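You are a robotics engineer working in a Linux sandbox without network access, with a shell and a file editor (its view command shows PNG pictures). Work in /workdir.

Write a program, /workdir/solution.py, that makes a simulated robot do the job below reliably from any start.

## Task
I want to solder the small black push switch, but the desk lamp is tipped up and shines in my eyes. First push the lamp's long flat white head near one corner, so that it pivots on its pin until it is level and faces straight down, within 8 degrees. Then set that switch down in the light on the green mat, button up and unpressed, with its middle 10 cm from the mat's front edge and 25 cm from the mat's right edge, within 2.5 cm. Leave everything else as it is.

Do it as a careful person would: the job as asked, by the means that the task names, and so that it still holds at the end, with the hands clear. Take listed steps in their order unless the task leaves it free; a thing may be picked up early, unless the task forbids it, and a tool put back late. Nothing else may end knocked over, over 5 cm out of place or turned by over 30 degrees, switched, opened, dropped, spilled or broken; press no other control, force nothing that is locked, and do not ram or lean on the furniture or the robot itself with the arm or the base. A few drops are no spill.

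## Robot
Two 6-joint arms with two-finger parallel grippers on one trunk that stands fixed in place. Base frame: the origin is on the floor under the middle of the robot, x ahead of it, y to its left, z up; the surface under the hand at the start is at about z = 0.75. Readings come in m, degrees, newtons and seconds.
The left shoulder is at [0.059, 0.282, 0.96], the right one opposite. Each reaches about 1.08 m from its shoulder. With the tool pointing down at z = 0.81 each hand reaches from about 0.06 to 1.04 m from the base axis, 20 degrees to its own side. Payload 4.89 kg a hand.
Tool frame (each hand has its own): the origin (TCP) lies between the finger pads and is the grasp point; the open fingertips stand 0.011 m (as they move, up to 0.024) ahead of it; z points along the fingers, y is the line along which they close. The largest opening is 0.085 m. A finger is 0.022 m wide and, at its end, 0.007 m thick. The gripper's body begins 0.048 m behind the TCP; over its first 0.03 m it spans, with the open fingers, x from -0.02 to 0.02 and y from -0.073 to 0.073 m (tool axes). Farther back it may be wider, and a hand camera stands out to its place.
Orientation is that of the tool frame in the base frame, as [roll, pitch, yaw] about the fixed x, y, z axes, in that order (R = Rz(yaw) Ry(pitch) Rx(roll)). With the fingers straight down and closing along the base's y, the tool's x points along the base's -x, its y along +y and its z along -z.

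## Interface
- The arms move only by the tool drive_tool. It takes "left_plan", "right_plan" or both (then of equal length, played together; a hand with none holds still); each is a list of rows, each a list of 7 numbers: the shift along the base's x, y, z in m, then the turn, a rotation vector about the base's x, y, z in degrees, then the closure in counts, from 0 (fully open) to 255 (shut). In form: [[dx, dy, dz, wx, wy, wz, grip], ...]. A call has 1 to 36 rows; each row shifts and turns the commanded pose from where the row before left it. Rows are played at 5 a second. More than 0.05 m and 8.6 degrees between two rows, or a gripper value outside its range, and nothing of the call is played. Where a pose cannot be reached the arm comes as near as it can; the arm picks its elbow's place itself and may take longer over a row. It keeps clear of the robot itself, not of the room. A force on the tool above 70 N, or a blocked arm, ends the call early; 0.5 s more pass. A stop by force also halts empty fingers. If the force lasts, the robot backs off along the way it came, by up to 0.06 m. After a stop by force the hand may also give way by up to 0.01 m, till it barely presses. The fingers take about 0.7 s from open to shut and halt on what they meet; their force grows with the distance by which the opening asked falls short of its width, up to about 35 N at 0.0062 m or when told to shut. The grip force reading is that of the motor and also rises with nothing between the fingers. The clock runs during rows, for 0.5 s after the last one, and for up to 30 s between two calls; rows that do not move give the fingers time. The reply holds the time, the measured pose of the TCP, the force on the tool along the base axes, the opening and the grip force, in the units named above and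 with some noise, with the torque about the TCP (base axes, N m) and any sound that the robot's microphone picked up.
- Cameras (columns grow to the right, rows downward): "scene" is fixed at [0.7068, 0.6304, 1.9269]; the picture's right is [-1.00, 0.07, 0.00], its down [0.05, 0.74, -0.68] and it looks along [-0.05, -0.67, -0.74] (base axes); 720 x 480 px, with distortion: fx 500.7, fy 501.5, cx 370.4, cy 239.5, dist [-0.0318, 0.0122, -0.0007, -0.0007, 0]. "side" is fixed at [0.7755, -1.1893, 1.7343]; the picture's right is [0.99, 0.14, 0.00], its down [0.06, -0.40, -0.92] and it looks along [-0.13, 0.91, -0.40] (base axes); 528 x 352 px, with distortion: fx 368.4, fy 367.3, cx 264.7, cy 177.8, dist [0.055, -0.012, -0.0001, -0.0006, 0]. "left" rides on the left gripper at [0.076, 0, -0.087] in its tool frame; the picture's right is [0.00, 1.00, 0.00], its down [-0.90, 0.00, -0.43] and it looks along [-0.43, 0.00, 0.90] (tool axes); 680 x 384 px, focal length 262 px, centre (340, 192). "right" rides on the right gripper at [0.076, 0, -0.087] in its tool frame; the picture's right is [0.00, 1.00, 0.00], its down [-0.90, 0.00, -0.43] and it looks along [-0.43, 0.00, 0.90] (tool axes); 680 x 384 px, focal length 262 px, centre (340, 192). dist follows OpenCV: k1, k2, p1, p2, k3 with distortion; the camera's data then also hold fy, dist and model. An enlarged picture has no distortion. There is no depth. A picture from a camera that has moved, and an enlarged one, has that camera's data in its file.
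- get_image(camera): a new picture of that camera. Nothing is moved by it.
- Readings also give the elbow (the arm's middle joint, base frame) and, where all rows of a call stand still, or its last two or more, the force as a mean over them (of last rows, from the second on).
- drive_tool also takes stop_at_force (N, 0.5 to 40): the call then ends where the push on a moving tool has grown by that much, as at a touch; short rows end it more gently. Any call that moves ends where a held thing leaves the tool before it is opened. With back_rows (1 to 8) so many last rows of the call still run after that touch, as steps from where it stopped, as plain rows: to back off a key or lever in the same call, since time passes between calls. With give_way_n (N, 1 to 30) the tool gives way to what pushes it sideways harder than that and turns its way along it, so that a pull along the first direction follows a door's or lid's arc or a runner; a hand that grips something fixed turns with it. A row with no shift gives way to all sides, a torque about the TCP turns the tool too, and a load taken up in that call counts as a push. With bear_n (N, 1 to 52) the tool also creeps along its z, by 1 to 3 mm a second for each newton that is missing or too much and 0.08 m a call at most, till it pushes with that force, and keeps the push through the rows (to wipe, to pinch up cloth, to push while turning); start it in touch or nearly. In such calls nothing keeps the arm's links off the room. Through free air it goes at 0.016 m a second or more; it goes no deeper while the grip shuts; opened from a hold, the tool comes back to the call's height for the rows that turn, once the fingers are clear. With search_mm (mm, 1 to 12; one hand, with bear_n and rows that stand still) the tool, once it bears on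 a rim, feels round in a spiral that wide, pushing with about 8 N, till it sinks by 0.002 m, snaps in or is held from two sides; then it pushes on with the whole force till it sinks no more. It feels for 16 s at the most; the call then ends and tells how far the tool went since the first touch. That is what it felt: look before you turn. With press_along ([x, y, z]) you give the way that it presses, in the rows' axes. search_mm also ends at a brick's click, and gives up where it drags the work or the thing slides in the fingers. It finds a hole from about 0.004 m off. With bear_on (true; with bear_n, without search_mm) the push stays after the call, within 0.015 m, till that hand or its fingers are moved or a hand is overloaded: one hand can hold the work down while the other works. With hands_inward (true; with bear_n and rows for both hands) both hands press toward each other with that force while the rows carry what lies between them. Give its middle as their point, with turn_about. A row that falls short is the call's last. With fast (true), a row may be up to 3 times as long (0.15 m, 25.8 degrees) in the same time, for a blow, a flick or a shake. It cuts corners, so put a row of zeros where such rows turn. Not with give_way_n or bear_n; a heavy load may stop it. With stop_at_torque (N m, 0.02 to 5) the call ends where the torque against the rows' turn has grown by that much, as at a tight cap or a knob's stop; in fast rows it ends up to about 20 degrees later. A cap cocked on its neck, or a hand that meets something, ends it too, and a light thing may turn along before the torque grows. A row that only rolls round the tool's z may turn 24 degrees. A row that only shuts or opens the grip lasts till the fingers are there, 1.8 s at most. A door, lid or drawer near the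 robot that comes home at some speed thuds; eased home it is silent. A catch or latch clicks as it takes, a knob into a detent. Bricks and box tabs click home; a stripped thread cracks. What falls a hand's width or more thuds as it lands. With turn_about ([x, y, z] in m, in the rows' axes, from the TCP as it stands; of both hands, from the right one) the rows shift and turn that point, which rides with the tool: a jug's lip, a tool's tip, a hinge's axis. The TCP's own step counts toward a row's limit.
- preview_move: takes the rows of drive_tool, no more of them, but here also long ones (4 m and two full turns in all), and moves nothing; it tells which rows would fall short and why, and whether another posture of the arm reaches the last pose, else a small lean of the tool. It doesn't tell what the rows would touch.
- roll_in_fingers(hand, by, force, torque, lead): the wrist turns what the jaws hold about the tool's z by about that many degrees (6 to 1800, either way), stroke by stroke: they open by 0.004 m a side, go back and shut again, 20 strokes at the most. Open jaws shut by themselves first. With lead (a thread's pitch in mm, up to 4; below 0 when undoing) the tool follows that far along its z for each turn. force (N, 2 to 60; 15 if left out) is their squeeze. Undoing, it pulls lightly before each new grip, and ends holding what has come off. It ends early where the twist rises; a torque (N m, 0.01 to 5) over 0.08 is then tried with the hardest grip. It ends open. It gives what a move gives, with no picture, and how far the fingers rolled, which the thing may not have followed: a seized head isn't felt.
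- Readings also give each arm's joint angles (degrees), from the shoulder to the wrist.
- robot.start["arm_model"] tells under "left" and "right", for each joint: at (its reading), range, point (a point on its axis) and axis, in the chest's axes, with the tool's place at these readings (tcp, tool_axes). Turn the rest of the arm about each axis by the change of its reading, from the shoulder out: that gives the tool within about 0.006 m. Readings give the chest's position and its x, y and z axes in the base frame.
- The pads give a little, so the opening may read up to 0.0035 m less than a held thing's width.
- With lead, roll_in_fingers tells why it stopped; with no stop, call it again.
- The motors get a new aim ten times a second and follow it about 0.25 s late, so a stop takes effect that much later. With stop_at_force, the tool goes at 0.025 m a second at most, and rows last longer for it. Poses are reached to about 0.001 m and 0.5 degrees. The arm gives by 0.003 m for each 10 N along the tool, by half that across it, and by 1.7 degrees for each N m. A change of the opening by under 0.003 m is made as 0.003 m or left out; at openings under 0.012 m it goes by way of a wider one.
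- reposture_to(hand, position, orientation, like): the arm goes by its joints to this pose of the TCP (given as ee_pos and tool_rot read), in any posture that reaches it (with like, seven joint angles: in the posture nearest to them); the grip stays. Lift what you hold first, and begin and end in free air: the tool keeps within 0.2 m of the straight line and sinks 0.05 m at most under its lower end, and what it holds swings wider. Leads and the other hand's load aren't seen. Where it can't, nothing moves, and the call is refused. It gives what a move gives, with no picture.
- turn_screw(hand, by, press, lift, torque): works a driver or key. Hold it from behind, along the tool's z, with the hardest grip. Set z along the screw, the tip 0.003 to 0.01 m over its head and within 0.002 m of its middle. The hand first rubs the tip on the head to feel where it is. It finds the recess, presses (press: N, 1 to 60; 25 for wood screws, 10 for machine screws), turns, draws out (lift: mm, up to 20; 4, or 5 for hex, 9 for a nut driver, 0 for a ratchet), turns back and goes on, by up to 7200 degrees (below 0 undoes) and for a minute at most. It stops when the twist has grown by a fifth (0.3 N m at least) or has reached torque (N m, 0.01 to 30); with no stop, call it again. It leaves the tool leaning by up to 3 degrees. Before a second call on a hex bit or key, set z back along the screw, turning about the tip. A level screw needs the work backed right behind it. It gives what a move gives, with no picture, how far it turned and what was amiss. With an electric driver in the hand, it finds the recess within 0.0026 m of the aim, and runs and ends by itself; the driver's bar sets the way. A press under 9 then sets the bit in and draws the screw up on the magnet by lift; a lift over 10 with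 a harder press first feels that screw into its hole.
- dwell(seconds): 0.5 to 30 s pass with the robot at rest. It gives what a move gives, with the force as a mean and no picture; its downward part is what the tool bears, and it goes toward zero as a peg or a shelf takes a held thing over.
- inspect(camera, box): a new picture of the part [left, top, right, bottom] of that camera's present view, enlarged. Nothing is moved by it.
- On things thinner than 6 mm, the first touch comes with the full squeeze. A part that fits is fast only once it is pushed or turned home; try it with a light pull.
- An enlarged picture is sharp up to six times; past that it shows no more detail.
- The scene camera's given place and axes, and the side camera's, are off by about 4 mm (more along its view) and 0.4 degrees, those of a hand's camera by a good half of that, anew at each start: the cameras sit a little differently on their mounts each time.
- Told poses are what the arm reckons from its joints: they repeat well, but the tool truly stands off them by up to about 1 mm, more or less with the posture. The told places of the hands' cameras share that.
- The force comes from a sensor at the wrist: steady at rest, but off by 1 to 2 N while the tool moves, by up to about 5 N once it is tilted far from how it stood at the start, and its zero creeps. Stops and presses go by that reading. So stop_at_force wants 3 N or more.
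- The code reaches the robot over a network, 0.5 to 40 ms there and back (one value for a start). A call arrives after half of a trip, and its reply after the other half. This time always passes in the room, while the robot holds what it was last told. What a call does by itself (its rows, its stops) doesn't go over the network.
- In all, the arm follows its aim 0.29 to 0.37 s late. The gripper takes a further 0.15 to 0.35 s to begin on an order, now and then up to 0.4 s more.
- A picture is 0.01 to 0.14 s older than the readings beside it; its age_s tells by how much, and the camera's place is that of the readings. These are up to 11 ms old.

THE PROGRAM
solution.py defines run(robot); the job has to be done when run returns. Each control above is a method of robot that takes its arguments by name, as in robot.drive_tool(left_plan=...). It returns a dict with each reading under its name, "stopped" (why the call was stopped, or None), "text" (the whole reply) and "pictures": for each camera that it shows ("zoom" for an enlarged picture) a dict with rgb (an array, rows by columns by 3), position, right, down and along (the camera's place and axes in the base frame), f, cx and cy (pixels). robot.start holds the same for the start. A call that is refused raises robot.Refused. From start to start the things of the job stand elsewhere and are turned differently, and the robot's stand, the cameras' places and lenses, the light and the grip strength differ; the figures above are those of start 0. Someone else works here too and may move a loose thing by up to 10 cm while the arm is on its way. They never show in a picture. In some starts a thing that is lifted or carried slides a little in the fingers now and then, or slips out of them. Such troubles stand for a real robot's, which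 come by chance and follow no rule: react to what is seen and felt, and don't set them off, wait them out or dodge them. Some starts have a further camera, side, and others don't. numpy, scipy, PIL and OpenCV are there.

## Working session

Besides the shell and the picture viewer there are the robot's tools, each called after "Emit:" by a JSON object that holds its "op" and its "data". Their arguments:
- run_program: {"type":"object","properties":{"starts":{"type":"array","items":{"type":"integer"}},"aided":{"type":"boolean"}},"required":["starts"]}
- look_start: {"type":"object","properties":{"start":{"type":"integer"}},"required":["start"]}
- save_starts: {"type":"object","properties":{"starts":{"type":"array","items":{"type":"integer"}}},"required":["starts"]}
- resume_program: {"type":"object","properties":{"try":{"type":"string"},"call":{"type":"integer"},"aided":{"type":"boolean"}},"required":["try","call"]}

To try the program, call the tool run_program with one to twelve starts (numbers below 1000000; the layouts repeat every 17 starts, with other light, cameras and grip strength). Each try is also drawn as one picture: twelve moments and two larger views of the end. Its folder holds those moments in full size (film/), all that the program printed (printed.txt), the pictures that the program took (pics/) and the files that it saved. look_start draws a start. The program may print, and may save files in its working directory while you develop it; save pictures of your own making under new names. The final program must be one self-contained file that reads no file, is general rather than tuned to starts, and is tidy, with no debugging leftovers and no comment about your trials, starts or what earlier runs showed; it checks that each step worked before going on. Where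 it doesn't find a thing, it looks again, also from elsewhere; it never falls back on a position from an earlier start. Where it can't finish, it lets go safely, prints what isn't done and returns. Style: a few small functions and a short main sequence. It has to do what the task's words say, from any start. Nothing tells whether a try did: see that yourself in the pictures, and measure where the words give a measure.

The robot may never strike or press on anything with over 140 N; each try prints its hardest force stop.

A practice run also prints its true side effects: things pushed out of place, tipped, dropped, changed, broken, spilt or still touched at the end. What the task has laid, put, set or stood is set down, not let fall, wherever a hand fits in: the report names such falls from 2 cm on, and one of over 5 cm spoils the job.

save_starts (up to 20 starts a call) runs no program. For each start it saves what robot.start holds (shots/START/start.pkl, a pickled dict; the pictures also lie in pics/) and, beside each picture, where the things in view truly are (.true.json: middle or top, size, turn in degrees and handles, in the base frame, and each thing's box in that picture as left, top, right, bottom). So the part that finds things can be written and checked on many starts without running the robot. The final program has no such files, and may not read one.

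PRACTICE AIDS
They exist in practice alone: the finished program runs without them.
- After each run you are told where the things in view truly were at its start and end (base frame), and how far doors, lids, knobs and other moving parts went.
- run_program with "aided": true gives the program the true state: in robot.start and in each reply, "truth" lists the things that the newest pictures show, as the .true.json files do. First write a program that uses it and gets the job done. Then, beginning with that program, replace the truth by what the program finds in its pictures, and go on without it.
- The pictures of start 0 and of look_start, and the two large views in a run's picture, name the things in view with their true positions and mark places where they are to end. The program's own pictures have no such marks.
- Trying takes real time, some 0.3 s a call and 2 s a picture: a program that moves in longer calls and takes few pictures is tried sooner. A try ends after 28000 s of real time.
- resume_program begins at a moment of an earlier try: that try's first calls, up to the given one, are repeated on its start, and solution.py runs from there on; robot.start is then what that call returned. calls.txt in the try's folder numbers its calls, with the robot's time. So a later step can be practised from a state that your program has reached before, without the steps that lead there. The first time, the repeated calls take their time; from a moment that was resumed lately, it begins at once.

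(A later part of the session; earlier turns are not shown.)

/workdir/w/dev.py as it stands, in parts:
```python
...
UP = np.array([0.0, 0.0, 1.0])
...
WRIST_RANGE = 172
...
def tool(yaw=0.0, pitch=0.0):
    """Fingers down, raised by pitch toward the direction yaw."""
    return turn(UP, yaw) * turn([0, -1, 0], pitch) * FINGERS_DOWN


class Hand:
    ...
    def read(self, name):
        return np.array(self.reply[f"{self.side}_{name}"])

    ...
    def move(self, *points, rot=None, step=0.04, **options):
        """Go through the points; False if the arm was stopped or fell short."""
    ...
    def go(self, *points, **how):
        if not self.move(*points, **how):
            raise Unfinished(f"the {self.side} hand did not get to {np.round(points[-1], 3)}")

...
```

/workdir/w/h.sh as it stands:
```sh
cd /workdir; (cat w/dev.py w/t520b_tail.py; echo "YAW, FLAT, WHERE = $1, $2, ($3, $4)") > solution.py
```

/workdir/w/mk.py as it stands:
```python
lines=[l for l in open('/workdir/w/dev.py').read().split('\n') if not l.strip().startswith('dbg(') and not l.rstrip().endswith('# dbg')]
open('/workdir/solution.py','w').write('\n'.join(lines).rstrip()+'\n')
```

```bash
cd /workdir && python3 w/mk.py && python3 -m pyflakes solution.py 2>/dev/null; grep -n "dbg\|open(" solution.py; awk 'length>120' solution.py; wc -l solution.py; sed -n 1,45p solution.py; sed -n '/^# -* seeing the switch/,$p' solution.py
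```

```text
596 solution.py
"""Level the desk lamp's head with a fingertip, then set the push switch on its spot on the mat."""
from collections import namedtuple
from itertools import product

import cv2
import numpy as np
from scipy import ndimage
from scipy.optimize import least_squares
from scipy.spatial.transform import Rotation

UP = np.array([0.0, 0.0, 1.0])
FROM_FRONT, FROM_RIGHT = 0.10, 0.25

# The hand, in m, degrees and grip counts.
FINGERS_DOWN = Rotation.from_euler("y", 180, degrees=True)
OPEN, PAST_ENDS, ON_ENDS, AJAR, SHUT = 0, 125, 167, 205, 255
TIP_AHEAD, TIP_HALF_WIDTH = 0.024, 0.011
TIP_OUTLINE = np.array([0.009, 0.0, TIP_AHEAD])
CAMERA_IN_TOOL = np.array([0.076, 0.0, -0.087])
REACH_CENTRE = np.array([0.06, -0.42])
WRIST_RANGE = 172

# Sizes of the things, in m.
DESK_Z, MAT_DEPTH, MAT_WIDTH = 0.753, 0.45, 0.60
HEAD_WIDTH, HEAD_THICK, HEAD_ROUND = 0.070, 0.019, 0.005
BODY_LENGTH, BODY_WIDTH, BODY_HEIGHT, BODY_CHAMFER = 0.018, 0.0125, 0.006, 0.0032
BUTTON_RADIUS, BUTTON_TOP = 0.0028, 0.0123
TAB_END, TAB_WIDTH, TAB_HEIGHT = 0.0157, 0.005, 0.0023
TIPPED_ROLL = 97  # degrees; stands for lying on the long side (90) and for leaning on the button (119)

# How they are handled, in m.
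LEVER = 0.024  # from the head's pin to where it is pushed
GRIP_HEIGHT, CARRY_HEIGHT = 0.0078, 0.014
RELEASE_HEIGHT = BUTTON_TOP - GRIP_HEIGHT  # no lower, so that a switch that has slid down is not pressed

# The top view in which the switch is matched: cell size in m, cells across, least scores.
CELL, FIELD = 0.0003, 231
MATCH_UPRIGHT, MATCH_TIPPED = 0.55, 0.48

Mat = namedtuple("Mat", "corner back left depth width")
Head = namedtuple("Head", "end along back tilt")
Switch = namedtuple("Switch", "place yaw tipped")


class Unfinished(Exception):
# ---------------------------------------------------------------- seeing the switch

def colourless(rgb, least_red=0.6):
    """1 on black, grey and white, 0 on the mat, in shade too."""
    r, g, b = np.moveaxis(rgb + 10, -1, 0)
    return np.clip((r / g - least_red) / 0.2, 0, 1) * (r < 1.3 * g) * (b > 0.65 * np.maximum(r, g))


def brightness(rgb):
    """0 up to the mat's own brightness, 1 on what is much lighter."""
    return np.clip((rgb.mean(-1) / (np.median(rgb[..., 1]) + 1) - 0.8) / 0.4, 0, 1)


def surroundings(pic, place):
    """The top view round a place on the mat, at the height of the switch's tabs."""
    corner = place + [-CELL * (FIELD // 2), -CELL * (FIELD // 2), TAB_HEIGHT]
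    return top_view(pic, corner, np.array([CELL, 0, 0]), np.array([0, CELL, 0]), (FIELD, FIELD))[0]


def switch_parts(roll):
    """Corner points of the two tabs, the body and the button, rolled about the long axis y toward x."""
    a, b, c = BODY_LENGTH / 2, BODY_WIDTH / 2, BODY_CHAMFER
    tabs = [[(s * TAB_WIDTH / 2, t * y, TAB_HEIGHT) for y in (a, TAB_END) for s in (1, -1)] for t in (1, -1)]
    body = [(s * x, t * y, z) for s in (1, -1) for t in (1, -1)
            for x, y in ((b - c, a), (b, a - c)) for z in (0, BODY_HEIGHT)]
    button = [(BUTTON_RADIUS * np.cos(t), BUTTON_RADIUS * np.sin(t), z)
              for t in np.arange(12) * np.pi / 6 for z in (BODY_HEIGHT, BUTTON_TOP)]
    parts = [turn([0, 1, 0], roll).apply(part - BODY_HEIGHT / 2 * UP) for part in (*tabs, body, button)]
    return [part - parts[2][:, 2].min() * UP for part in parts]


def draw_switch(pic, switch, size):
    """How the switch would show in the top view round it: 1 on its tabs, 2 on its black parts."""
    sight = switch.place - pic["position"]
    drawing = np.zeros((size, size), np.uint8)
    for part, label in zip(switch_parts(TIPPED_ROLL * switch.tipped), (1, 1, 2, 2)):
        points = turn(UP, switch.yaw).apply(part)
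        flat = points[:, :2] - np.outer(points[:, 2] - TAB_HEIGHT, sight[:2] / sight[2])
        cv2.fillConvexPoly(drawing, cv2.convexHull(np.int32(16 * (flat / CELL + size // 2))), label, shift=4)
    return drawing


def match_switch(pic, near, tipped=False):
    """The switch within 15 mm of near, where its drawing agrees best with the picture, or None."""
    rgb, size, found = surroundings(pic, near), 131, []
    plain = colourless(rgb, 0.36) if tipped else colourless(rgb)  # tipped, its broad faces mirror the green mat
    plain = cv2.medianBlur(np.float32(plain), 5)
    shown = np.float32(np.dstack([plain, plain * brightness(rgb)]))
    for yaw in range(0, 360 if tipped else 180, 4):
        drawing = draw_switch(pic, Switch(near, yaw, tipped), size)
        grown = cv2.dilate(drawing, cv2.getStructuringElement(cv2.MORPH_ELLIPSE, (17, 17)))
        tabs, black, rim = (part / part.sum() for part in (drawing == 1, drawing == 2, (grown > 0) & (drawing == 0)))
        weights = np.float32(np.dstack([0.6 * black + 0.2 * tabs - 0.7 * rim, 0.2 * tabs - 0.5 * black]))
        _, score, _, at = cv2.minMaxLoc(cv2.matchTemplate(shown, weights, cv2.TM_CCORR))
        found.append((score, yaw, at))
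    score, yaw, at = max(found)
    place = near + CELL * np.append(np.add(at, size // 2 - FIELD // 2), 0)
    return Switch(place, yaw, tipped) if score > (MATCH_TIPPED if tipped else MATCH_UPRIGHT) else None


def dark_spots(pic, mat):
    """Places on the mat where the picture shows something black of about the switch's size."""
    cell = 0.001
    rgb, seen = top_view(pic, on_mat(mat, 0, 0, TAB_HEIGHT), cell * mat.left, cell * mat.back,
                         (int(mat.depth / cell), int(mat.width / cell)))
    dark = np.ones(seen.shape, np.float32)
    dark[seen] = colourless(rgb[seen]) * (1 - brightness(rgb[seen]))
    spot = cv2.blur(dark, (11, 11)) - cv2.blur(dark, (35, 35), borderType=cv2.BORDER_REPLICATE)
    peaks = np.argwhere((spot == ndimage.maximum_filter(spot, 25)) & (spot > 0.25) & seen)
    return [on_mat(mat, *(cell * peak)) for peak in sorted(peaks, key=lambda peak: -spot[tuple(peak)])[:4]]


def find_switch(hand, mat):
    """Look the mat over from one place after another, for the switch standing and then for it on its side."""
    hand.grip = OPEN
    views = (0.05, 0.25, 15), (0.0, 0.30, 0), (0.1, 0.15, 20), (0.1, 0.36, 20)
    for tipped, (from_front, from_right, pitch) in product((False, True), views):
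        pic = hand.look_from(on_mat(mat, from_front, from_right, 0.28), tool(heading(mat.back), pitch))
        for spot in dark_spots(pic, mat):
            switch = match_switch(hand.enlarge(pic, spot, 0.035), spot, tipped)
            if switch:
                return switch
    raise Unfinished("the switch was not found")


def still_there(pic, switch):
    """True if the switch still hides the mat where it was seen."""
    black = draw_switch(pic, switch, FIELD) == 2
    return is_green(surroundings(pic, switch.place))[black].mean() < 0.5


def way_out(pic, switch):
    """A short level shift that draws the switch away from a white lead that curls up beside or over it."""
    rgb = surroundings(pic, switch.place)
    gap = CELL * ndimage.distance_transform_edt(draw_switch(pic, switch, FIELD) == 0)
    lead = (colourless(rgb) * brightness(rgb) > 0.6) & (gap > 0.0015)
    away = np.exp(-gap[lead] / 0.004) @ unit(FIELD // 2 - np.argwhere(lead)[:, ::-1])
    return 0.02 * np.append(away, 0) / max(np.linalg.norm(away), 8)


# ---------------------------------------------------------------- moving the switch

def is_bare(pic, spot):
    """True if nothing wider than the printed lines lies on the mat within 18 mm of the spot."""
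    return not ndimage.minimum_filter(~is_green(surroundings(pic, spot)), 15)[55:-55, 55:-55].any()


def true_up_camera(hand, pic):
    """Learn the camera's offset on its mount from where the shut fingertips show before the mat."""
    tip = hand.read("ee_pos") + hand.rot.apply(TIP_OUTLINE)
    zoom = hand.enlarge(pic, tip, 0.018)
    solid = cv2.morphologyEx(np.uint8(~is_green(cv2.blur(zoom["rgb"], (3, 3)))), cv2.MORPH_OPEN, np.ones((21, 21)))
    labels = cv2.connectedComponents(solid)[1]
    fingers = labels == np.bincount(labels[-1], solid[-1]).argmax()
    top = np.argmax(fingers.sum(1) > 0.006 * zoom["f"] / np.linalg.norm(tip - zoom["position"]))
    ray = rays(zoom, [np.nonzero(fingers[top + 3:top + 13])[1].mean(), top])[0]
    error = zoom["position"] + ray * ((tip - zoom["position"]) @ ray) - tip
    if np.linalg.norm(error) < 0.01:
        hand.camera_error += hand.rot.inv().apply(error)


def feel_mat(hand, mat):
    """The mat with its height as the shut fingertips feel it at a bare spot."""
    hand.grip = SHUT
    for from_front, from_right in ((0.10, 0.25), (0.05, 0.30), (0.16, 0.20), (0.16, 0.12)):
        spot = on_mat(mat, from_front, from_right)
        hand.go(spot + 0.09 * UP, rot=tool())
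        pic = hand.picture()
        if is_bare(pic, spot):
            true_up_camera(hand, pic)
            hand.go(spot + (TIP_AHEAD + 0.012) * UP, step=0.02)
            hand.move(spot + (TIP_AHEAD - 0.012) * UP, step=0.001, stop_at_force=4)
            touched, height = hand.reply["stopped"], hand.pos[2] - TIP_AHEAD
            hand.go(spot + 0.09 * UP)
            if touched:
                return mat._replace(corner=np.append(mat.corner[:2], height))
    raise Unfinished("the mat could not be felt at a bare spot")


def grip_pose(place, aside=np.zeros(3)):
    """The TCP's place and turn for holding the button: the pads set off toward aside; far out the hand leans."""
    out = np.append(place[:2] - REACH_CENTRE, 0)
    lean = np.interp(np.linalg.norm(out), [0.90, 1.02, 1.06], [0, 26, 37])
    toward_edge = np.interp(lean, [0, 5, 25], [np.clip(2 * aside @ unit(out), -0.007, 0.007), 0.007, 0.0085])
    rot = tool(heading(out), lean)
    return place + GRIP_HEIGHT * UP - rot.apply([toward_edge, 0, TIP_AHEAD]), rot


def holds_button(hand):
    return 0.003 < hand.read("gripper_width") <= 0.008


def grip_button(hand, switch, aside):
    """Pinch the button from the sides, above the body and the leads; True if it is between the fingers."""
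    tcp, rot = grip_pose(switch.place, aside)
    hand.set_grip(AJAR)
    hand.go(tcp + 0.009 * UP, rot=rot, step=0.015)
    if not still_there(hand.enlarge(hand.picture(), switch.place, 0.02), switch):
        return False
    hand.move(tcp, step=0.003, stop_at_force=4)
    hand.set_grip(SHUT)
    for _ in range(3):
        if hand.read("gripper_width") > 0.008:  # caught the body, which a lead may prop up
            hand.set_grip(AJAR)
            hand.go(hand.pos + 0.001 * UP)
            hand.set_grip(SHUT)
    return holds_button(hand)


def carry(hand, aside, shift):
    """Draw the switch aside, carry it low by shift and lower it; True if it stayed in the fingers."""
    start = hand.pos
    if hand.move(start + 0.002 * UP, start + aside + CARRY_HEIGHT * UP, step=0.003) and holds_button(hand):
        hand.move(start + shift + CARRY_HEIGHT * UP, step=0.012)
    if holds_button(hand):
        hand.move(np.append(hand.pos[:2], start[2] + RELEASE_HEIGHT), step=0.002, stop_at_force=3)
    return holds_button(hand)


def let_go(hand, grip):
    hand.set_grip(grip)
    hand.go(hand.pos + 0.04 * UP, step=0.015)


def ends_pose(place, rot, lean):
    """The TCP's place and turn for holding the switch by its ends, the fingers' lowest edge just off the mat."""
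    rot = rot * turn([0, 1, 0], lean)
    height = 0.001 + TIP_HALF_WIDTH * abs(np.sin(np.radians(lean)))
    return place + height * UP - rot.apply([0, 0, TIP_AHEAD]), rot


def stand_up(hand, switch):
    """Take a tipped switch by its ends and roll it past its balance, low over the mat."""
    wrist = hand.read("joint angles")[-1]
    spin = (wrist + heading(hand.rot.apply([1, 0, 0])) - switch.yaw + 180) % 360 - 180
    spin = np.clip(spin, -WRIST_RANGE, WRIST_RANGE)
    ahead, halfway, facing, sideways = (hand.rot * turn(UP, angle - wrist)
                                        for angle in (0, spin / 2, spin, np.copysign(100, spin)))
    hand.go(hand.pos, rot=ahead)
    hand.go(hand.pos, rot=halfway)
    for lean in (-22, 0):
        tcp, rot = ends_pose(switch.place, facing, lean)
        if hand.move(tcp + 0.025 * UP, rot=rot):
            break
    else:
        raise Unfinished("the switch has tipped over out of reach")
    hand.move(tcp, step=0.003, stop_at_force=4)
    hand.set_grip(ON_ENDS)
    rolled_tcp, rolled = ends_pose(switch.place, sideways, 52)
    if hand.move(tcp + CARRY_HEIGHT * UP, step=0.003) and hand.move(rolled_tcp + CARRY_HEIGHT * UP, rot=rolled):
        hand.move(rolled_tcp, step=0.002, stop_at_force=3)
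    let_go(hand, PAST_ENDS)
    hand.go(hand.pos + 0.02 * UP, rot=halfway)


def look_closely(hand, place, all_round):
    """A picture from just above the place, and the switch in it or None.

    Leaning on its button it looks upright from one side, so one view of it tipped settles the matter.
    Upside down it looks upright from all sides, but its tabs are high, so opposite views place it apart.
    """
    tcp, rot = grip_pose(place)
    hand.grip, places = PAST_ENDS, []
    for spin in (88, -88, 0) if all_round else (0,):
        hand.go(tcp + 0.045 * UP, rot=rot * turn(UP, spin))
        pic = hand.enlarge(hand.picture(), place, 0.035)
        switch = match_switch(pic, place) or match_switch(pic, place, tipped=True)
        if not switch or switch.tipped:
            return pic, switch if switch and np.linalg.norm(switch.place - place) < 0.01 else None
        places.append(switch.place)
    if all_round and 0.0045 < (places[1] - places[0]) @ rot.apply([0, 1, 0]) < 0.013:
        switch = Switch((places[0] + places[1]) / 2, switch.yaw, tipped=True)
    return pic, switch


def move_switch(hand, place, goal, may_have_tipped):
    """Take the switch from about this place to the goal, or stand it up; True if it was set down button up."""
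    pic, switch = look_closely(hand, place, all_round=may_have_tipped)
    if switch and switch.tipped:
        stand_up(hand, switch)
    if not switch or switch.tipped:
        return False
    aside = way_out(pic, switch)
    set_down = grip_button(hand, switch, aside) and carry(hand, aside, goal - switch.place)
    let_go(hand, AJAR)
    return set_down


def place_switch(hand, seen_mat):
    """Move the switch until it has been set down and is seen on its spot."""
    for attempt in range(12):
        if attempt % 3 == 0:
            mat = feel_mat(hand, seen_mat)
            switch = find_switch(hand, mat)
        goal = on_mat(mat, FROM_FRONT, FROM_RIGHT)
        set_down = move_switch(hand, switch.place, goal, may_have_tipped=attempt > 0)
        switch = find_switch(hand, mat)
        off = np.linalg.norm(switch.place - goal)
        if set_down and not switch.tipped and off < 0.012:
            print(f"switch set down {1000 * off:.0f} mm from its spot")
            return
    raise Unfinished("the switch kept slipping or moving away")


# ---------------------------------------------------------------- the job

def withdraw(hand):
    """Back off along the fingers and toward the robot, then go home with the hand open."""
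    hand.move(hand.pos - hand.rot.apply([0, 0, 0.05]))
    hand.grip = OPEN
    hand.move(np.array([hand.home[0], hand.pos[1], max(hand.pos[2], 0.95)]))
    hand.move(hand.home, rot=tool())


def run(robot):
    hand = Hand(robot, "right")
    left_to_do = "the lamp is not level and the switch is not placed"
    try:
        mat = find_mat(hand)
        level_lamp(hand, mat)
        left_to_do = "the switch is not placed"
        place_switch(hand, mat)
    except (Unfinished, robot.Refused) as why:
        print(f"Not done: {left_to_do}: {why}")
    withdraw(hand)
```

```bash
cd /workdir && python3 - <<'E'
s=open('w/dev.py').read()
old=s[s.index('    wrist = hand.read("joint angles")[-1]'):s.index('    for lean in (-22, 0):')]
new='''    ahead = hand.read("joint angles")[0]  # the yaw at which the wrist is in the middle of its range
    spin = np.clip((switch.yaw - ahead) % 360 - 180, -WRIST_RANGE, WRIST_RANGE)
    halfway, facing, sideways = (tool(ahead + angle) for angle in (spin / 2, spin, np.copysign(100, spin)))
    hand.go(hand.pos, rot=tool(ahead))
    hand.go(hand.pos, rot=halfway)
'''
s=s.replace(old,new)
s=s.replace('''WRIST_RANGE = 172
''','''WRIST_RANGE = 170
''')
open('w/dev.py','w').write(s)
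E
sh w/h.sh 300 0 0.905 -0.10
```

```text
(no output)
```

Emit:
{"op": "resume_program", "data": {"try": "037_start520", "call": 45}}

```text
start 520: the program ran to its end; ended at 133 s after 42 calls; force stops 0; side effects: none; picture: runs/059_start520/film.png
truly, at the start (base frame, m): lamp head middle [0.811, 0.105, 1.337], turned to -38.0 degrees (shut -40.0, open 40.0); push switch middle [0.798, -0.069, 0.756], turned 171.0 degrees; craft mat top [0.691, 0.0, 0.753], turned -90.0 degrees
truly, at the end (base frame, m): lamp head middle [0.81, 0.105, 1.337], turned to -2.7 degrees (shut -40.0, open 40.0); push switch middle [0.904, -0.096, 0.756], turned -157.0 degrees; craft mat top [0.691, 0.0, 0.753], turned -90.0 degrees
truly, parts that move: lamp head turns from -40 (shut) to 40 (open) degrees: -38 at the start, -38 to -2.7 on the way, -2.7 at the end; push switch button slides from 0 (shut) to 2 (open) mm: -0 at the start, -0 to -0 on the way, -0 at the end
switch False [ 0.9076 -0.0988  0.7527] 120 0.79
switch False [ 0.9073 -0.0988  0.7527] 120 0.79
  again
switch False [ 0.9058 -0.1012  0.7527] 120 0.75
switch True [ 0.9055 -0.1009  0.7527] 300 0.66
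stand -22 [0. 0. 0.] 0.0311 17.1 None [   6.5   82.1    0.     7.6   81.3   70.5 -112.6]
rolled [0. 0. 0.] 0.0311 None [ 25.6  84.9   0.   15.1  96.5 142.7 -82.4]
the right hand did not get to [ 0.898 -0.083  0.837]
```

```bash
cd /workdir && sh w/h.sh 352 0 0.72 -0.19
```

```text
(no output)
```

Emit:
{"op": "resume_program", "data": {"try": "037_start520", "call": 45}}

```text
start 520: the program ran to its end; ended at 227 s after 121 calls; force stops 0; side effects: none; picture: runs/060_start520/film.png
truly, at the start (base frame, m): lamp head middle [0.811, 0.105, 1.337], turned to -38.0 degrees (shut -40.0, open 40.0); push switch middle [0.798, -0.069, 0.756], turned 171.0 degrees; craft mat top [0.691, 0.0, 0.753], turned -90.0 degrees
truly, at the end (base frame, m): lamp head middle [0.81, 0.105, 1.337], turned to -2.7 degrees (shut -40.0, open 40.0); push switch middle [0.644, -0.05, 0.756], turned -148.0 degrees; craft mat top [0.691, 0.0, 0.753], turned -90.0 degrees
truly, parts that move: lamp head turns from -40 (shut) to 40 (open) degrees: -38 at the start, -38 to -2.7 on the way, -2.7 at the end; push switch button slides from 0 (shut) to 2 (open) mm: -0 at the start, -0 to -0 on the way, -0 at the end; glue gun trigger slides from 0 (shut) to 10 (open) mm: -0 at the start, -0 to -0 on the way, -0 at the end
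switch False [ 0.7218 -0.1896  0.7526] 172 0.82
switch False [ 0.7218 -0.1896  0.7526] 172 0.82
  again
switch False [ 0.7215 -0.1917  0.7526] 172 0.56
switch True [ 0.72   -0.1908  0.7526] 352 0.7
stand -22 [0. 0. 0.] 0.0314 17.5 None [   6.    52.2    0.    65.1   96.    84.7 -166.9]
rolled [0. 0. 0.] 0.0314 None [ 25.2  53.2   0.   81.  125.7 141.3 -78.8]
switch False [ 0.7234 -0.1784  0.7526] 96 0.77
  again
switch False [ 0.7246 -0.1796  0.7526] 96 0.78
switch False [ 0.7231 -0.1826  0.7526] 96 0.76
switch False [ 0.7225 -0.1805  0.7526] 96 0.79
grip [ 0.0003  0.     -0.0005] 0.0056 None
carried [ 0.689 -0.125  0.798] 0.0 stopped in row 6 (right hand): the held thing left the tool; the commanded pose is now the measured one
switch False [ 0.7113 -0.1561  0.7526] 104 0.78
  again
switch False [ 0.7111 -0.1567  0.7527] 104 0.78
switch False [ 0.7117 -0.1576  0.7527] 104 0.78
switch False [ 0.7105 -0.16    0.7527] 104 0.76
switch False [ 0.7102 -0.1582  0.7527] 104 0.79
grip [0.0008 0.0005 0.0001] 0.0056 None
carried [ 0.65  -0.06   0.799] 0.0 stopped in row 11 (right hand): the held thing left the tool; the commanded pose is now the measured one
switch False [ 0.661  -0.0734  0.7527] 120 0.83
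  again
switch False [ 0.6604 -0.0731  0.7527] 120 0.77
switch False [ 0.6595 -0.0752  0.7527] 120 0.76
switch False [ 0.6595 -0.074   0.7527] 120 0.76
grip [ 0.0005  0.0008 -0.0005] 0.0056 None
carried [ 0.644 -0.05   0.798] 0.0056 None
switch False [ 0.6456 -0.0501  0.7527] 124 0.81
switch set down 2 mm from its spot
```

```bash
cd /workdir && sh w/h.sh 90 1 0.66 -0.05
```

```text
(no output)
```

Emit:
{"op": "resume_program", "data": {"try": "037_start520", "call": 45}}

```text
start 520: the program ran to its end; ended at 129 s after 48 calls; force stops 0; side effects: none; picture: runs/061_start520/film.png
truly, at the start (base frame, m): lamp head middle [0.811, 0.105, 1.337], turned to -38.0 degrees (shut -40.0, open 40.0); push switch middle [0.798, -0.069, 0.756], turned 171.0 degrees; craft mat top [0.691, 0.0, 0.753], turned -90.0 degrees
truly, at the end (base frame, m): lamp head middle [0.81, 0.105, 1.337], turned to -2.7 degrees (shut -40.0, open 40.0); push switch middle [0.644, -0.049, 0.756], turned -11.0 degrees; craft mat top [0.691, 0.0, 0.753], turned -90.0 degrees
truly, parts that move: lamp head turns from -40 (shut) to 40 (open) degrees: -38 at the start, -38 to -2.7 on the way, -2.7 at the end; push switch button slides from 0 (shut) to 2 (open) mm: -0 at the start, -0 to -0 on the way, -0 at the end
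switch False [ 0.6595 -0.0743  0.7527] 72 0.84
switch False [ 0.6595 -0.0743  0.7527] 72 0.84
  again
switch False [ 0.6592 -0.0743  0.7527] 72 0.76
switch False [ 0.6586 -0.0755  0.7527] 72 0.77
switch False [ 0.658  -0.0752  0.7527] 72 0.71
grip [ 0.      0.0007 -0.0006] 0.0056 None
carried [ 0.644 -0.05   0.798] 0.0056 None
switch False [ 0.6459 -0.0496  0.7527] 80 0.83
switch set down 2 mm from its spot
```

```bash
cd /workdir && python3 - <<'E'
s=open('w/dev.py').read()
s=s.replace('''    hand.go(hand.pos, rot=tool(ahead))
    hand.go(hand.pos, rot=halfway)
''','''    hand.move(hand.pos, rot=tool(ahead))
    hand.move(hand.pos, rot=halfway)
''')
s=s.replace("    hand.go(hand.pos + 0.02 * UP, rot=halfway)\n","    hand.move(hand.pos + 0.02 * UP, rot=halfway)\n")
s=s.replace("    hand.go(hand.pos + 0.04 * UP, step=0.015)\n","    hand.move(hand.pos + 0.04 * UP, step=0.015)\n")
open('w/dev.py','w').write(s)
E
sh w/h.sh 300 0 0.905 -0.10
```

```text
(no output)
```

Emit:
{"op": "resume_program", "data": {"try": "037_start520", "call": 45}}

```text
start 520: the program ran to its end; ended at 168 s after 68 calls; force stops 0; side effects: none; picture: runs/062_start520/film.png
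truly, at the start (base frame, m): lamp head middle [0.811, 0.105, 1.337], turned to -38.0 degrees (shut -40.0, open 40.0); push switch middle [0.798, -0.069, 0.756], turned 171.0 degrees; craft mat top [0.691, 0.0, 0.753], turned -90.0 degrees
truly, at the end (base frame, m): lamp head middle [0.81, 0.105, 1.337], turned to -2.7 degrees (shut -40.0, open 40.0); push switch middle [0.645, -0.05, 0.756], turned -160.0 degrees; craft mat top [0.691, 0.0, 0.753], turned -90.0 degrees
truly, parts that move: lamp head turns from -40 (shut) to 40 (open) degrees: -38 at the start, -38 to -2.7 on the way, -2.7 at the end; push switch button slides from 0 (shut) to 2 (open) mm: -0 at the start, -0 to -0 on the way, -0 at the end; glue gun trigger slides from 0 (shut) to 10 (open) mm: -0 at the start, -0 to -0 on the way, -0 at the end
switch False [ 0.9079 -0.0985  0.7527] 120 0.79
switch False [ 0.9079 -0.0982  0.7527] 120 0.78
  again
switch False [ 0.9067 -0.1006  0.7527] 120 0.74
switch True [ 0.9055 -0.1006  0.7527] 300 0.66
stand -22 [0. 0. 0.] 0.0311 17.0 None [   6.3   83.5    0.     4.8   79.6   70.  -114.9]
rolled [0. 0. 0.] 0.0311 None [ 25.5  86.    0.   12.4  94.2 141.9 -84.3]
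switch False [ 0.8997 -0.093   0.7527] 108 0.71
  again
switch False [ 0.903  -0.0939  0.7527] 108 0.78
switch False [ 0.903  -0.0957  0.7527] 108 0.66
switch False [ 0.9021 -0.0951  0.7527] 108 0.79
grip [ 0.0002 -0.0001  0.0004] 0.0056 None
carried [ 0.645 -0.05   0.799] 0.0056 None
switch False [ 0.6463 -0.0507  0.7527] 112 0.81
switch set down 2 mm from its spot
```

```bash
cd /workdir && python3 w/mk.py && cp solution.py w/final_candidate.py && grep -c dbg solution.py; python3 -c "import ast;ast.parse(open('solution.py').read())"; md5sum solution.py
```

```text
0
2420907eb8dc074461c56b8e0b38a5ee  solution.py
```

Emit:
{"op": "run_program", "data": {"starts": [700,701,702,703,704,705,706,707,708,709,710,711], "aided": false}}

```text
start 700: the program ran to its end; ended at 160 s after 132 calls; force stops 0; side effects: none; picture: runs/063_start700/film.png
truly, at the start (base frame, m): lamp head middle [0.911, 0.055, 1.337], turned to -38.0 degrees (shut -40.0, open 40.0); push switch middle [0.901, -0.113, 0.756], turned -109.0 degrees; craft mat top [0.791, -0.05, 0.753], turned -90.0 degrees
truly, at the end (base frame, m): lamp head middle [0.91, 0.055, 1.337], turned to -1.1 degrees (shut -40.0, open 40.0); push switch middle [0.741, -0.099, 0.756], turned -118.0 degrees; craft mat top [0.791, -0.05, 0.753], turned -90.0 degrees
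truly, parts that move: lamp head turns from -40 (shut) to 40 (open) degrees: -38 at the start, -38 to -1.1 on the way, -1.1 at the end; glue gun trigger slides from 0 (shut) to 10 (open) mm: -0 at the start, -0 to -0 on the way, -0 at the end; push switch button slides from 0 (shut) to 2 (open) mm: -0 at the start, -0 to 0.2 on the way, -0 at the end
lamp head level within 0.1 degrees
switch set down 3 mm from its spot

start 701: the program ran to its end; ended at 85 s after 60 calls; force stops 0; side effects: none; picture: runs/063_start701/film.png
truly, at the start (base frame, m): lamp head middle [0.811, 0.105, 1.337], turned to -38.0 degrees (shut -40.0, open 40.0); push switch middle [0.801, -0.063, 0.756], turned -109.0 degrees; craft mat top [0.691, 0.0, 0.753], turned -90.0 degrees
truly, at the end (base frame, m): lamp head middle [0.81, 0.105, 1.337], turned to -0.3 degrees (shut -40.0, open 40.0); push switch middle [0.642, -0.051, 0.756], turned -114.0 degrees; craft mat top [0.691, 0.0, 0.753], turned -90.0 degrees
truly, parts that move: lamp head turns from -40 (shut) to 40 (open) degrees: -38 at the start, -38 to -0.3 on the way, -0.3 at the end; glue gun trigger slides from 0 (shut) to 10 (open) mm: -0 at the start, -0 to -0 on the way, -0 at the end; push switch button slides from 0 (shut) to 2 (open) mm: -0 at the start, -0 to -0 on the way, -0 at the end
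lamp head level within 2.4 degrees
switch set down 2 mm from its spot

start 702: the program ran to its end; ended at 73 s after 51 calls; force stops 0; side effects: none; picture: runs/063_start702/film.png
truly, at the start (base frame, m): lamp head middle [0.811, 0.105, 1.337], turned to -38.0 degrees (shut -40.0, open 40.0); push switch middle [0.801, -0.063, 0.756], turned -109.0 degrees; craft mat top [0.691, 0.0, 0.753], turned -90.0 degrees
truly, at the end (base frame, m): lamp head middle [0.81, 0.105, 1.337], turned to -4.3 degrees (shut -40.0, open 40.0); push switch middle [0.639, -0.053, 0.756], turned -115.0 degrees; craft mat top [0.691, 0.0, 0.753], turned -90.0 degrees
truly, parts that move: lamp head turns from -40 (shut) to 40 (open) degrees: -38 at the start, -38 to -4.3 on the way, -4.3 at the end; glue gun trigger slides from 0 (shut) to 10 (open) mm: -0 at the start, -0 to -0 on the way, -0 at the end; push switch button slides from 0 (shut) to 2 (open) mm: -0 at the start, -0 to -0 on the way, -0 at the end
lamp head level within 2.3 degrees
switch set down 2 mm from its spot

start 703: the program ran to its end; ended at 83 s after 61 calls; force stops 0; side effects: none; picture: runs/063_start703/film.png
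truly, at the start (base frame, m): lamp head middle [0.811, 0.155, 1.337], turned to -38.0 degrees (shut -40.0, open 40.0); push switch middle [0.775, -0.002, 0.757], turned -98.0 degrees; craft mat top [0.691, 0.05, 0.753], turned -90.0 degrees
truly, at the end (base frame, m): lamp head middle [0.81, 0.155, 1.337], turned to 1.4 degrees (shut -40.0, open 40.0); push switch middle [0.642, 0.002, 0.756], turned -97.0 degrees; craft mat top [0.691, 0.05, 0.753], turned -90.0 degrees
truly, parts that move: lamp head turns from -40 (shut) to 40 (open) degrees: -38 at the start, -38 to 1.4 on the way, 1.4 at the end; glue gun trigger slides from 0 (shut) to 10 (open) mm: -0 at the start, -0 to -0 on the way, -0 at the end; push switch button slides from 0 (shut) to 2 (open) mm: -0 at the start, -0 to -0 on the way, -0 at the end
lamp head level within 2.2 degrees
switch set down 1 mm from its spot

start 704: the program ran to its end; ended at 71 s after 51 calls; force stops 0; side effects: none; picture: runs/063_start704/film.png
truly, at the start (base frame, m): lamp head middle [0.911, 0.155, 1.337], turned to -38.0 degrees (shut -40.0, open 40.0); push switch middle [0.88, -0.011, 0.757], turned 163.0 degrees; craft mat top [0.791, 0.05, 0.753], turned -90.0 degrees
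truly, at the end (base frame, m): lamp head middle [0.91, 0.155, 1.337], turned to -2.1 degrees (shut -40.0, open 40.0); push switch middle [0.741, -0.001, 0.756], turned 166.0 degrees; craft mat top [0.791, 0.05, 0.753], turned -90.0 degrees
truly, parts that move: lamp head turns from -40 (shut) to 40 (open) degrees: -38 at the start, -38 to -2.1 on the way, -2.1 at the end; glue gun trigger slides from 0 (shut) to 10 (open) mm: -0 at the start, -0 to -0 on the way, -0 at the end; push switch button slides from 0 (shut) to 2 (open) mm: -0 at the start, -0 to -0 on the way, -0 at the end
lamp head level within 1.4 degrees
switch set down 1 mm from its spot

start 705: the program ran to its end; ended at 82 s after 60 calls; force stops 0; side effects: none; picture: runs/063_start705/film.png
truly, at the start (base frame, m): lamp head middle [0.811, 0.155, 1.337], turned to -38.0 degrees (shut -40.0, open 40.0); push switch middle [0.782, -0.02, 0.756], turned 105.0 degrees; craft mat top [0.691, 0.05, 0.753], turned -90.0 degrees
truly, at the end (base frame, m): lamp head middle [0.81, 0.155, 1.337], turned to -2.3 degrees (shut -40.0, open 40.0); push switch middle [0.64, 0.001, 0.756], turned 104.0 degrees; craft mat top [0.691, 0.05, 0.753], turned -90.0 degrees
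truly, parts that move: lamp head turns from -40 (shut) to 40 (open) degrees: -38 at the start, -38 to -2.3 on the way, -2.3 at the end; glue gun trigger slides from 0 (shut) to 10 (open) mm: -0 at the start, -0 to -0 on the way, -0 at the end; push switch button slides from 0 (shut) to 2 (open) mm: -0 at the start, -0 to -0 on the way, -0 at the end
lamp head level within 0.8 degrees
switch set down 4 mm from its spot

start 706: the program ran to its end; ended at 73 s after 51 calls; force stops 0; side effects: none; picture: runs/063_start706/film.png
truly, at the start (base frame, m): lamp head middle [0.861, 0.055, 1.337], turned to -38.0 degrees (shut -40.0, open 40.0); push switch middle [0.832, -0.122, 0.756], turned 147.0 degrees; craft mat top [0.741, -0.05, 0.753], turned -90.0 degrees
truly, at the end (base frame, m): lamp head middle [0.86, 0.055, 1.337], turned to -0.8 degrees (shut -40.0, open 40.0); push switch middle [0.69, -0.097, 0.756], turned 122.0 degrees; craft mat top [0.741, -0.05, 0.753], turned -90.0 degrees
truly, parts that move: lamp head turns from -40 (shut) to 40 (open) degrees: -38 at the start, -38 to -0.8 on the way, -0.8 at the end; glue gun trigger slides from 0 (shut) to 10 (open) mm: -0 at the start, -0 to -0 on the way, -0 at the end; push switch button slides from 0 (shut) to 2 (open) mm: -0 at the start, -0 to -0 on the way, -0 at the end
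lamp head level within 0.4 degrees
switch set down 1 mm from its spot

start 707: the program ran to its end; ended at 93 s after 73 calls; force stops 0; side effects: none; picture: runs/063_start707/film.png
truly, at the start (base frame, m): lamp head middle [0.811, 0.105, 1.337], turned to -38.0 degrees (shut -40.0, open 40.0); push switch middle [0.798, -0.069, 0.756], turned 171.0 degrees; craft mat top [0.691, 0.0, 0.753], turned -90.0 degrees
truly, at the end (base frame, m): lamp head middle [0.81, 0.105, 1.337], turned to -1.5 degrees (shut -40.0, open 40.0); push switch middle [0.643, -0.049, 0.756], turned 136.0 degrees; craft mat top [0.691, 0.0, 0.753], turned -90.0 degrees
truly, parts that move: lamp head turns from -40 (shut) to 40 (open) degrees: -38 at the start, -38 to -1.5 on the way, -1.5 at the end; glue gun trigger slides from 0 (shut) to 10 (open) mm: -0 at the start, -0 to -0 on the way, -0 at the end; push switch button slides from 0 (shut) to 2 (open) mm: -0 at the start, -0 to -0 on the way, -0 at the end
lamp head level within 0.5 degrees
switch set down 2 mm from its spot

start 708: the program ran to its end; ended at 91 s after 60 calls; force stops 0; side effects: none; picture: runs/063_start708/film.png
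truly, at the start (base frame, m): lamp head middle [0.861, 0.105, 1.337], turned to -38.0 degrees (shut -40.0, open 40.0); push switch middle [0.851, -0.063, 0.756], turned -109.0 degrees; craft mat top [0.741, 0.0, 0.753], turned -90.0 degrees
truly, at the end (base frame, m): lamp head middle [0.86, 0.105, 1.337], turned to -1.7 degrees (shut -40.0, open 40.0); push switch middle [0.695, -0.052, 0.756], turned -114.0 degrees; craft mat top [0.741, 0.0, 0.753], turned -90.0 degrees
truly, parts that move: lamp head turns from -40 (shut) to 40 (open) degrees: -38 at the start, -38 to -1.7 on the way, -1.7 at the end; glue gun trigger slides from 0 (shut) to 10 (open) mm: -0 at the start, -0 to -0 on the way, -0 at the end; push switch button slides from 0 (shut) to 2 (open) mm: -0 at the start, -0 to -0 on the way, -0 at the end
lamp head level within 0.5 degrees
switch set down 0 mm from its spot

start 709: the program ran to its end; ended at 70 s after 51 calls; force stops 0; side effects: none; picture: runs/063_start709/film.png
truly, at the start (base frame, m): lamp head middle [0.811, 0.155, 1.337], turned to -38.0 degrees (shut -40.0, open 40.0); push switch middle [0.801, -0.013, 0.756], turned -109.0 degrees; craft mat top [0.691, 0.05, 0.753], turned -90.0 degrees
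truly, at the end (base frame, m): lamp head middle [0.81, 0.155, 1.337], turned to -1.7 degrees (shut -40.0, open 40.0); push switch middle [0.639, -0.001, 0.756], turned -113.0 degrees; craft mat top [0.691, 0.05, 0.753], turned -90.0 degrees
truly, parts that move: lamp head turns from -40 (shut) to 40 (open) degrees: -38 at the start, -38 to -1.7 on the way, -1.7 at the end; glue gun trigger slides from 0 (shut) to 10 (open) mm: -0 at the start, -0 to -0 on the way, -0 at the end; push switch button slides from 0 (shut) to 2 (open) mm: -0 at the start, -0 to -0 on the way, -0 at the end
lamp head level within 1.4 degrees
switch set down 1 mm from its spot

start 710: the program ran to its end; ended at 68 s after 51 calls; force stops 0; side effects: none; picture: runs/063_start710/film.png
truly, at the start (base frame, m): lamp head middle [0.811, 0.105, 1.337], turned to -38.0 degrees (shut -40.0, open 40.0); push switch middle [0.801, -0.063, 0.756], turned -109.0 degrees; craft mat top [0.691, 0.0, 0.753], turned -90.0 degrees
truly, at the end (base frame, m): lamp head middle [0.81, 0.105, 1.337], turned to 0.6 degrees (shut -40.0, open 40.0); push switch middle [0.637, -0.046, 0.756], turned -114.0 degrees; craft mat top [0.691, 0.0, 0.753], turned -90.0 degrees
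truly, parts that move: lamp head turns from -40 (shut) to 40 (open) degrees: -38 at the start, -38 to 0.6 on the way, 0.6 at the end; glue gun trigger slides from 0 (shut) to 10 (open) mm: -0 at the start, -0 to -0 on the way, -0 at the end; push switch button slides from 0 (shut) to 2 (open) mm: -0 at the start, -0 to -0 on the way, -0 at the end
lamp head level within 1.6 degrees
switch set down 2 mm from its spot

start 711: the program ran to its end; ended at 84 s after 60 calls; force stops 0; side effects: none; picture: runs/063_start711/film.png
truly, at the start (base frame, m): lamp head middle [0.811, 0.105, 1.337], turned to -38.0 degrees (shut -40.0, open 40.0); push switch middle [0.801, -0.063, 0.756], turned -109.0 degrees; craft mat top [0.691, 0.0, 0.753], turned -90.0 degrees
truly, at the end (base frame, m): lamp head middle [0.81, 0.105, 1.337], turned to -2.8 degrees (shut -40.0, open 40.0); push switch middle [0.641, -0.054, 0.756], turned -115.0 degrees; craft mat top [0.691, 0.0, 0.753], turned -90.0 degrees
truly, parts that move: lamp head turns from -40 (shut) to 40 (open) degrees: -38 at the start, -38 to -2.8 on the way, -2.8 at the end; glue gun trigger slides from 0 (shut) to 10 (open) mm: -0 at the start, -0 to -0 on the way, -0 at the end; push switch button slides from 0 (shut) to 2 (open) mm: -0 at the start, -0 to -0 on the way, -0 at the end
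lamp head level within 1.5 degrees
switch set down 1 mm from its spot
```

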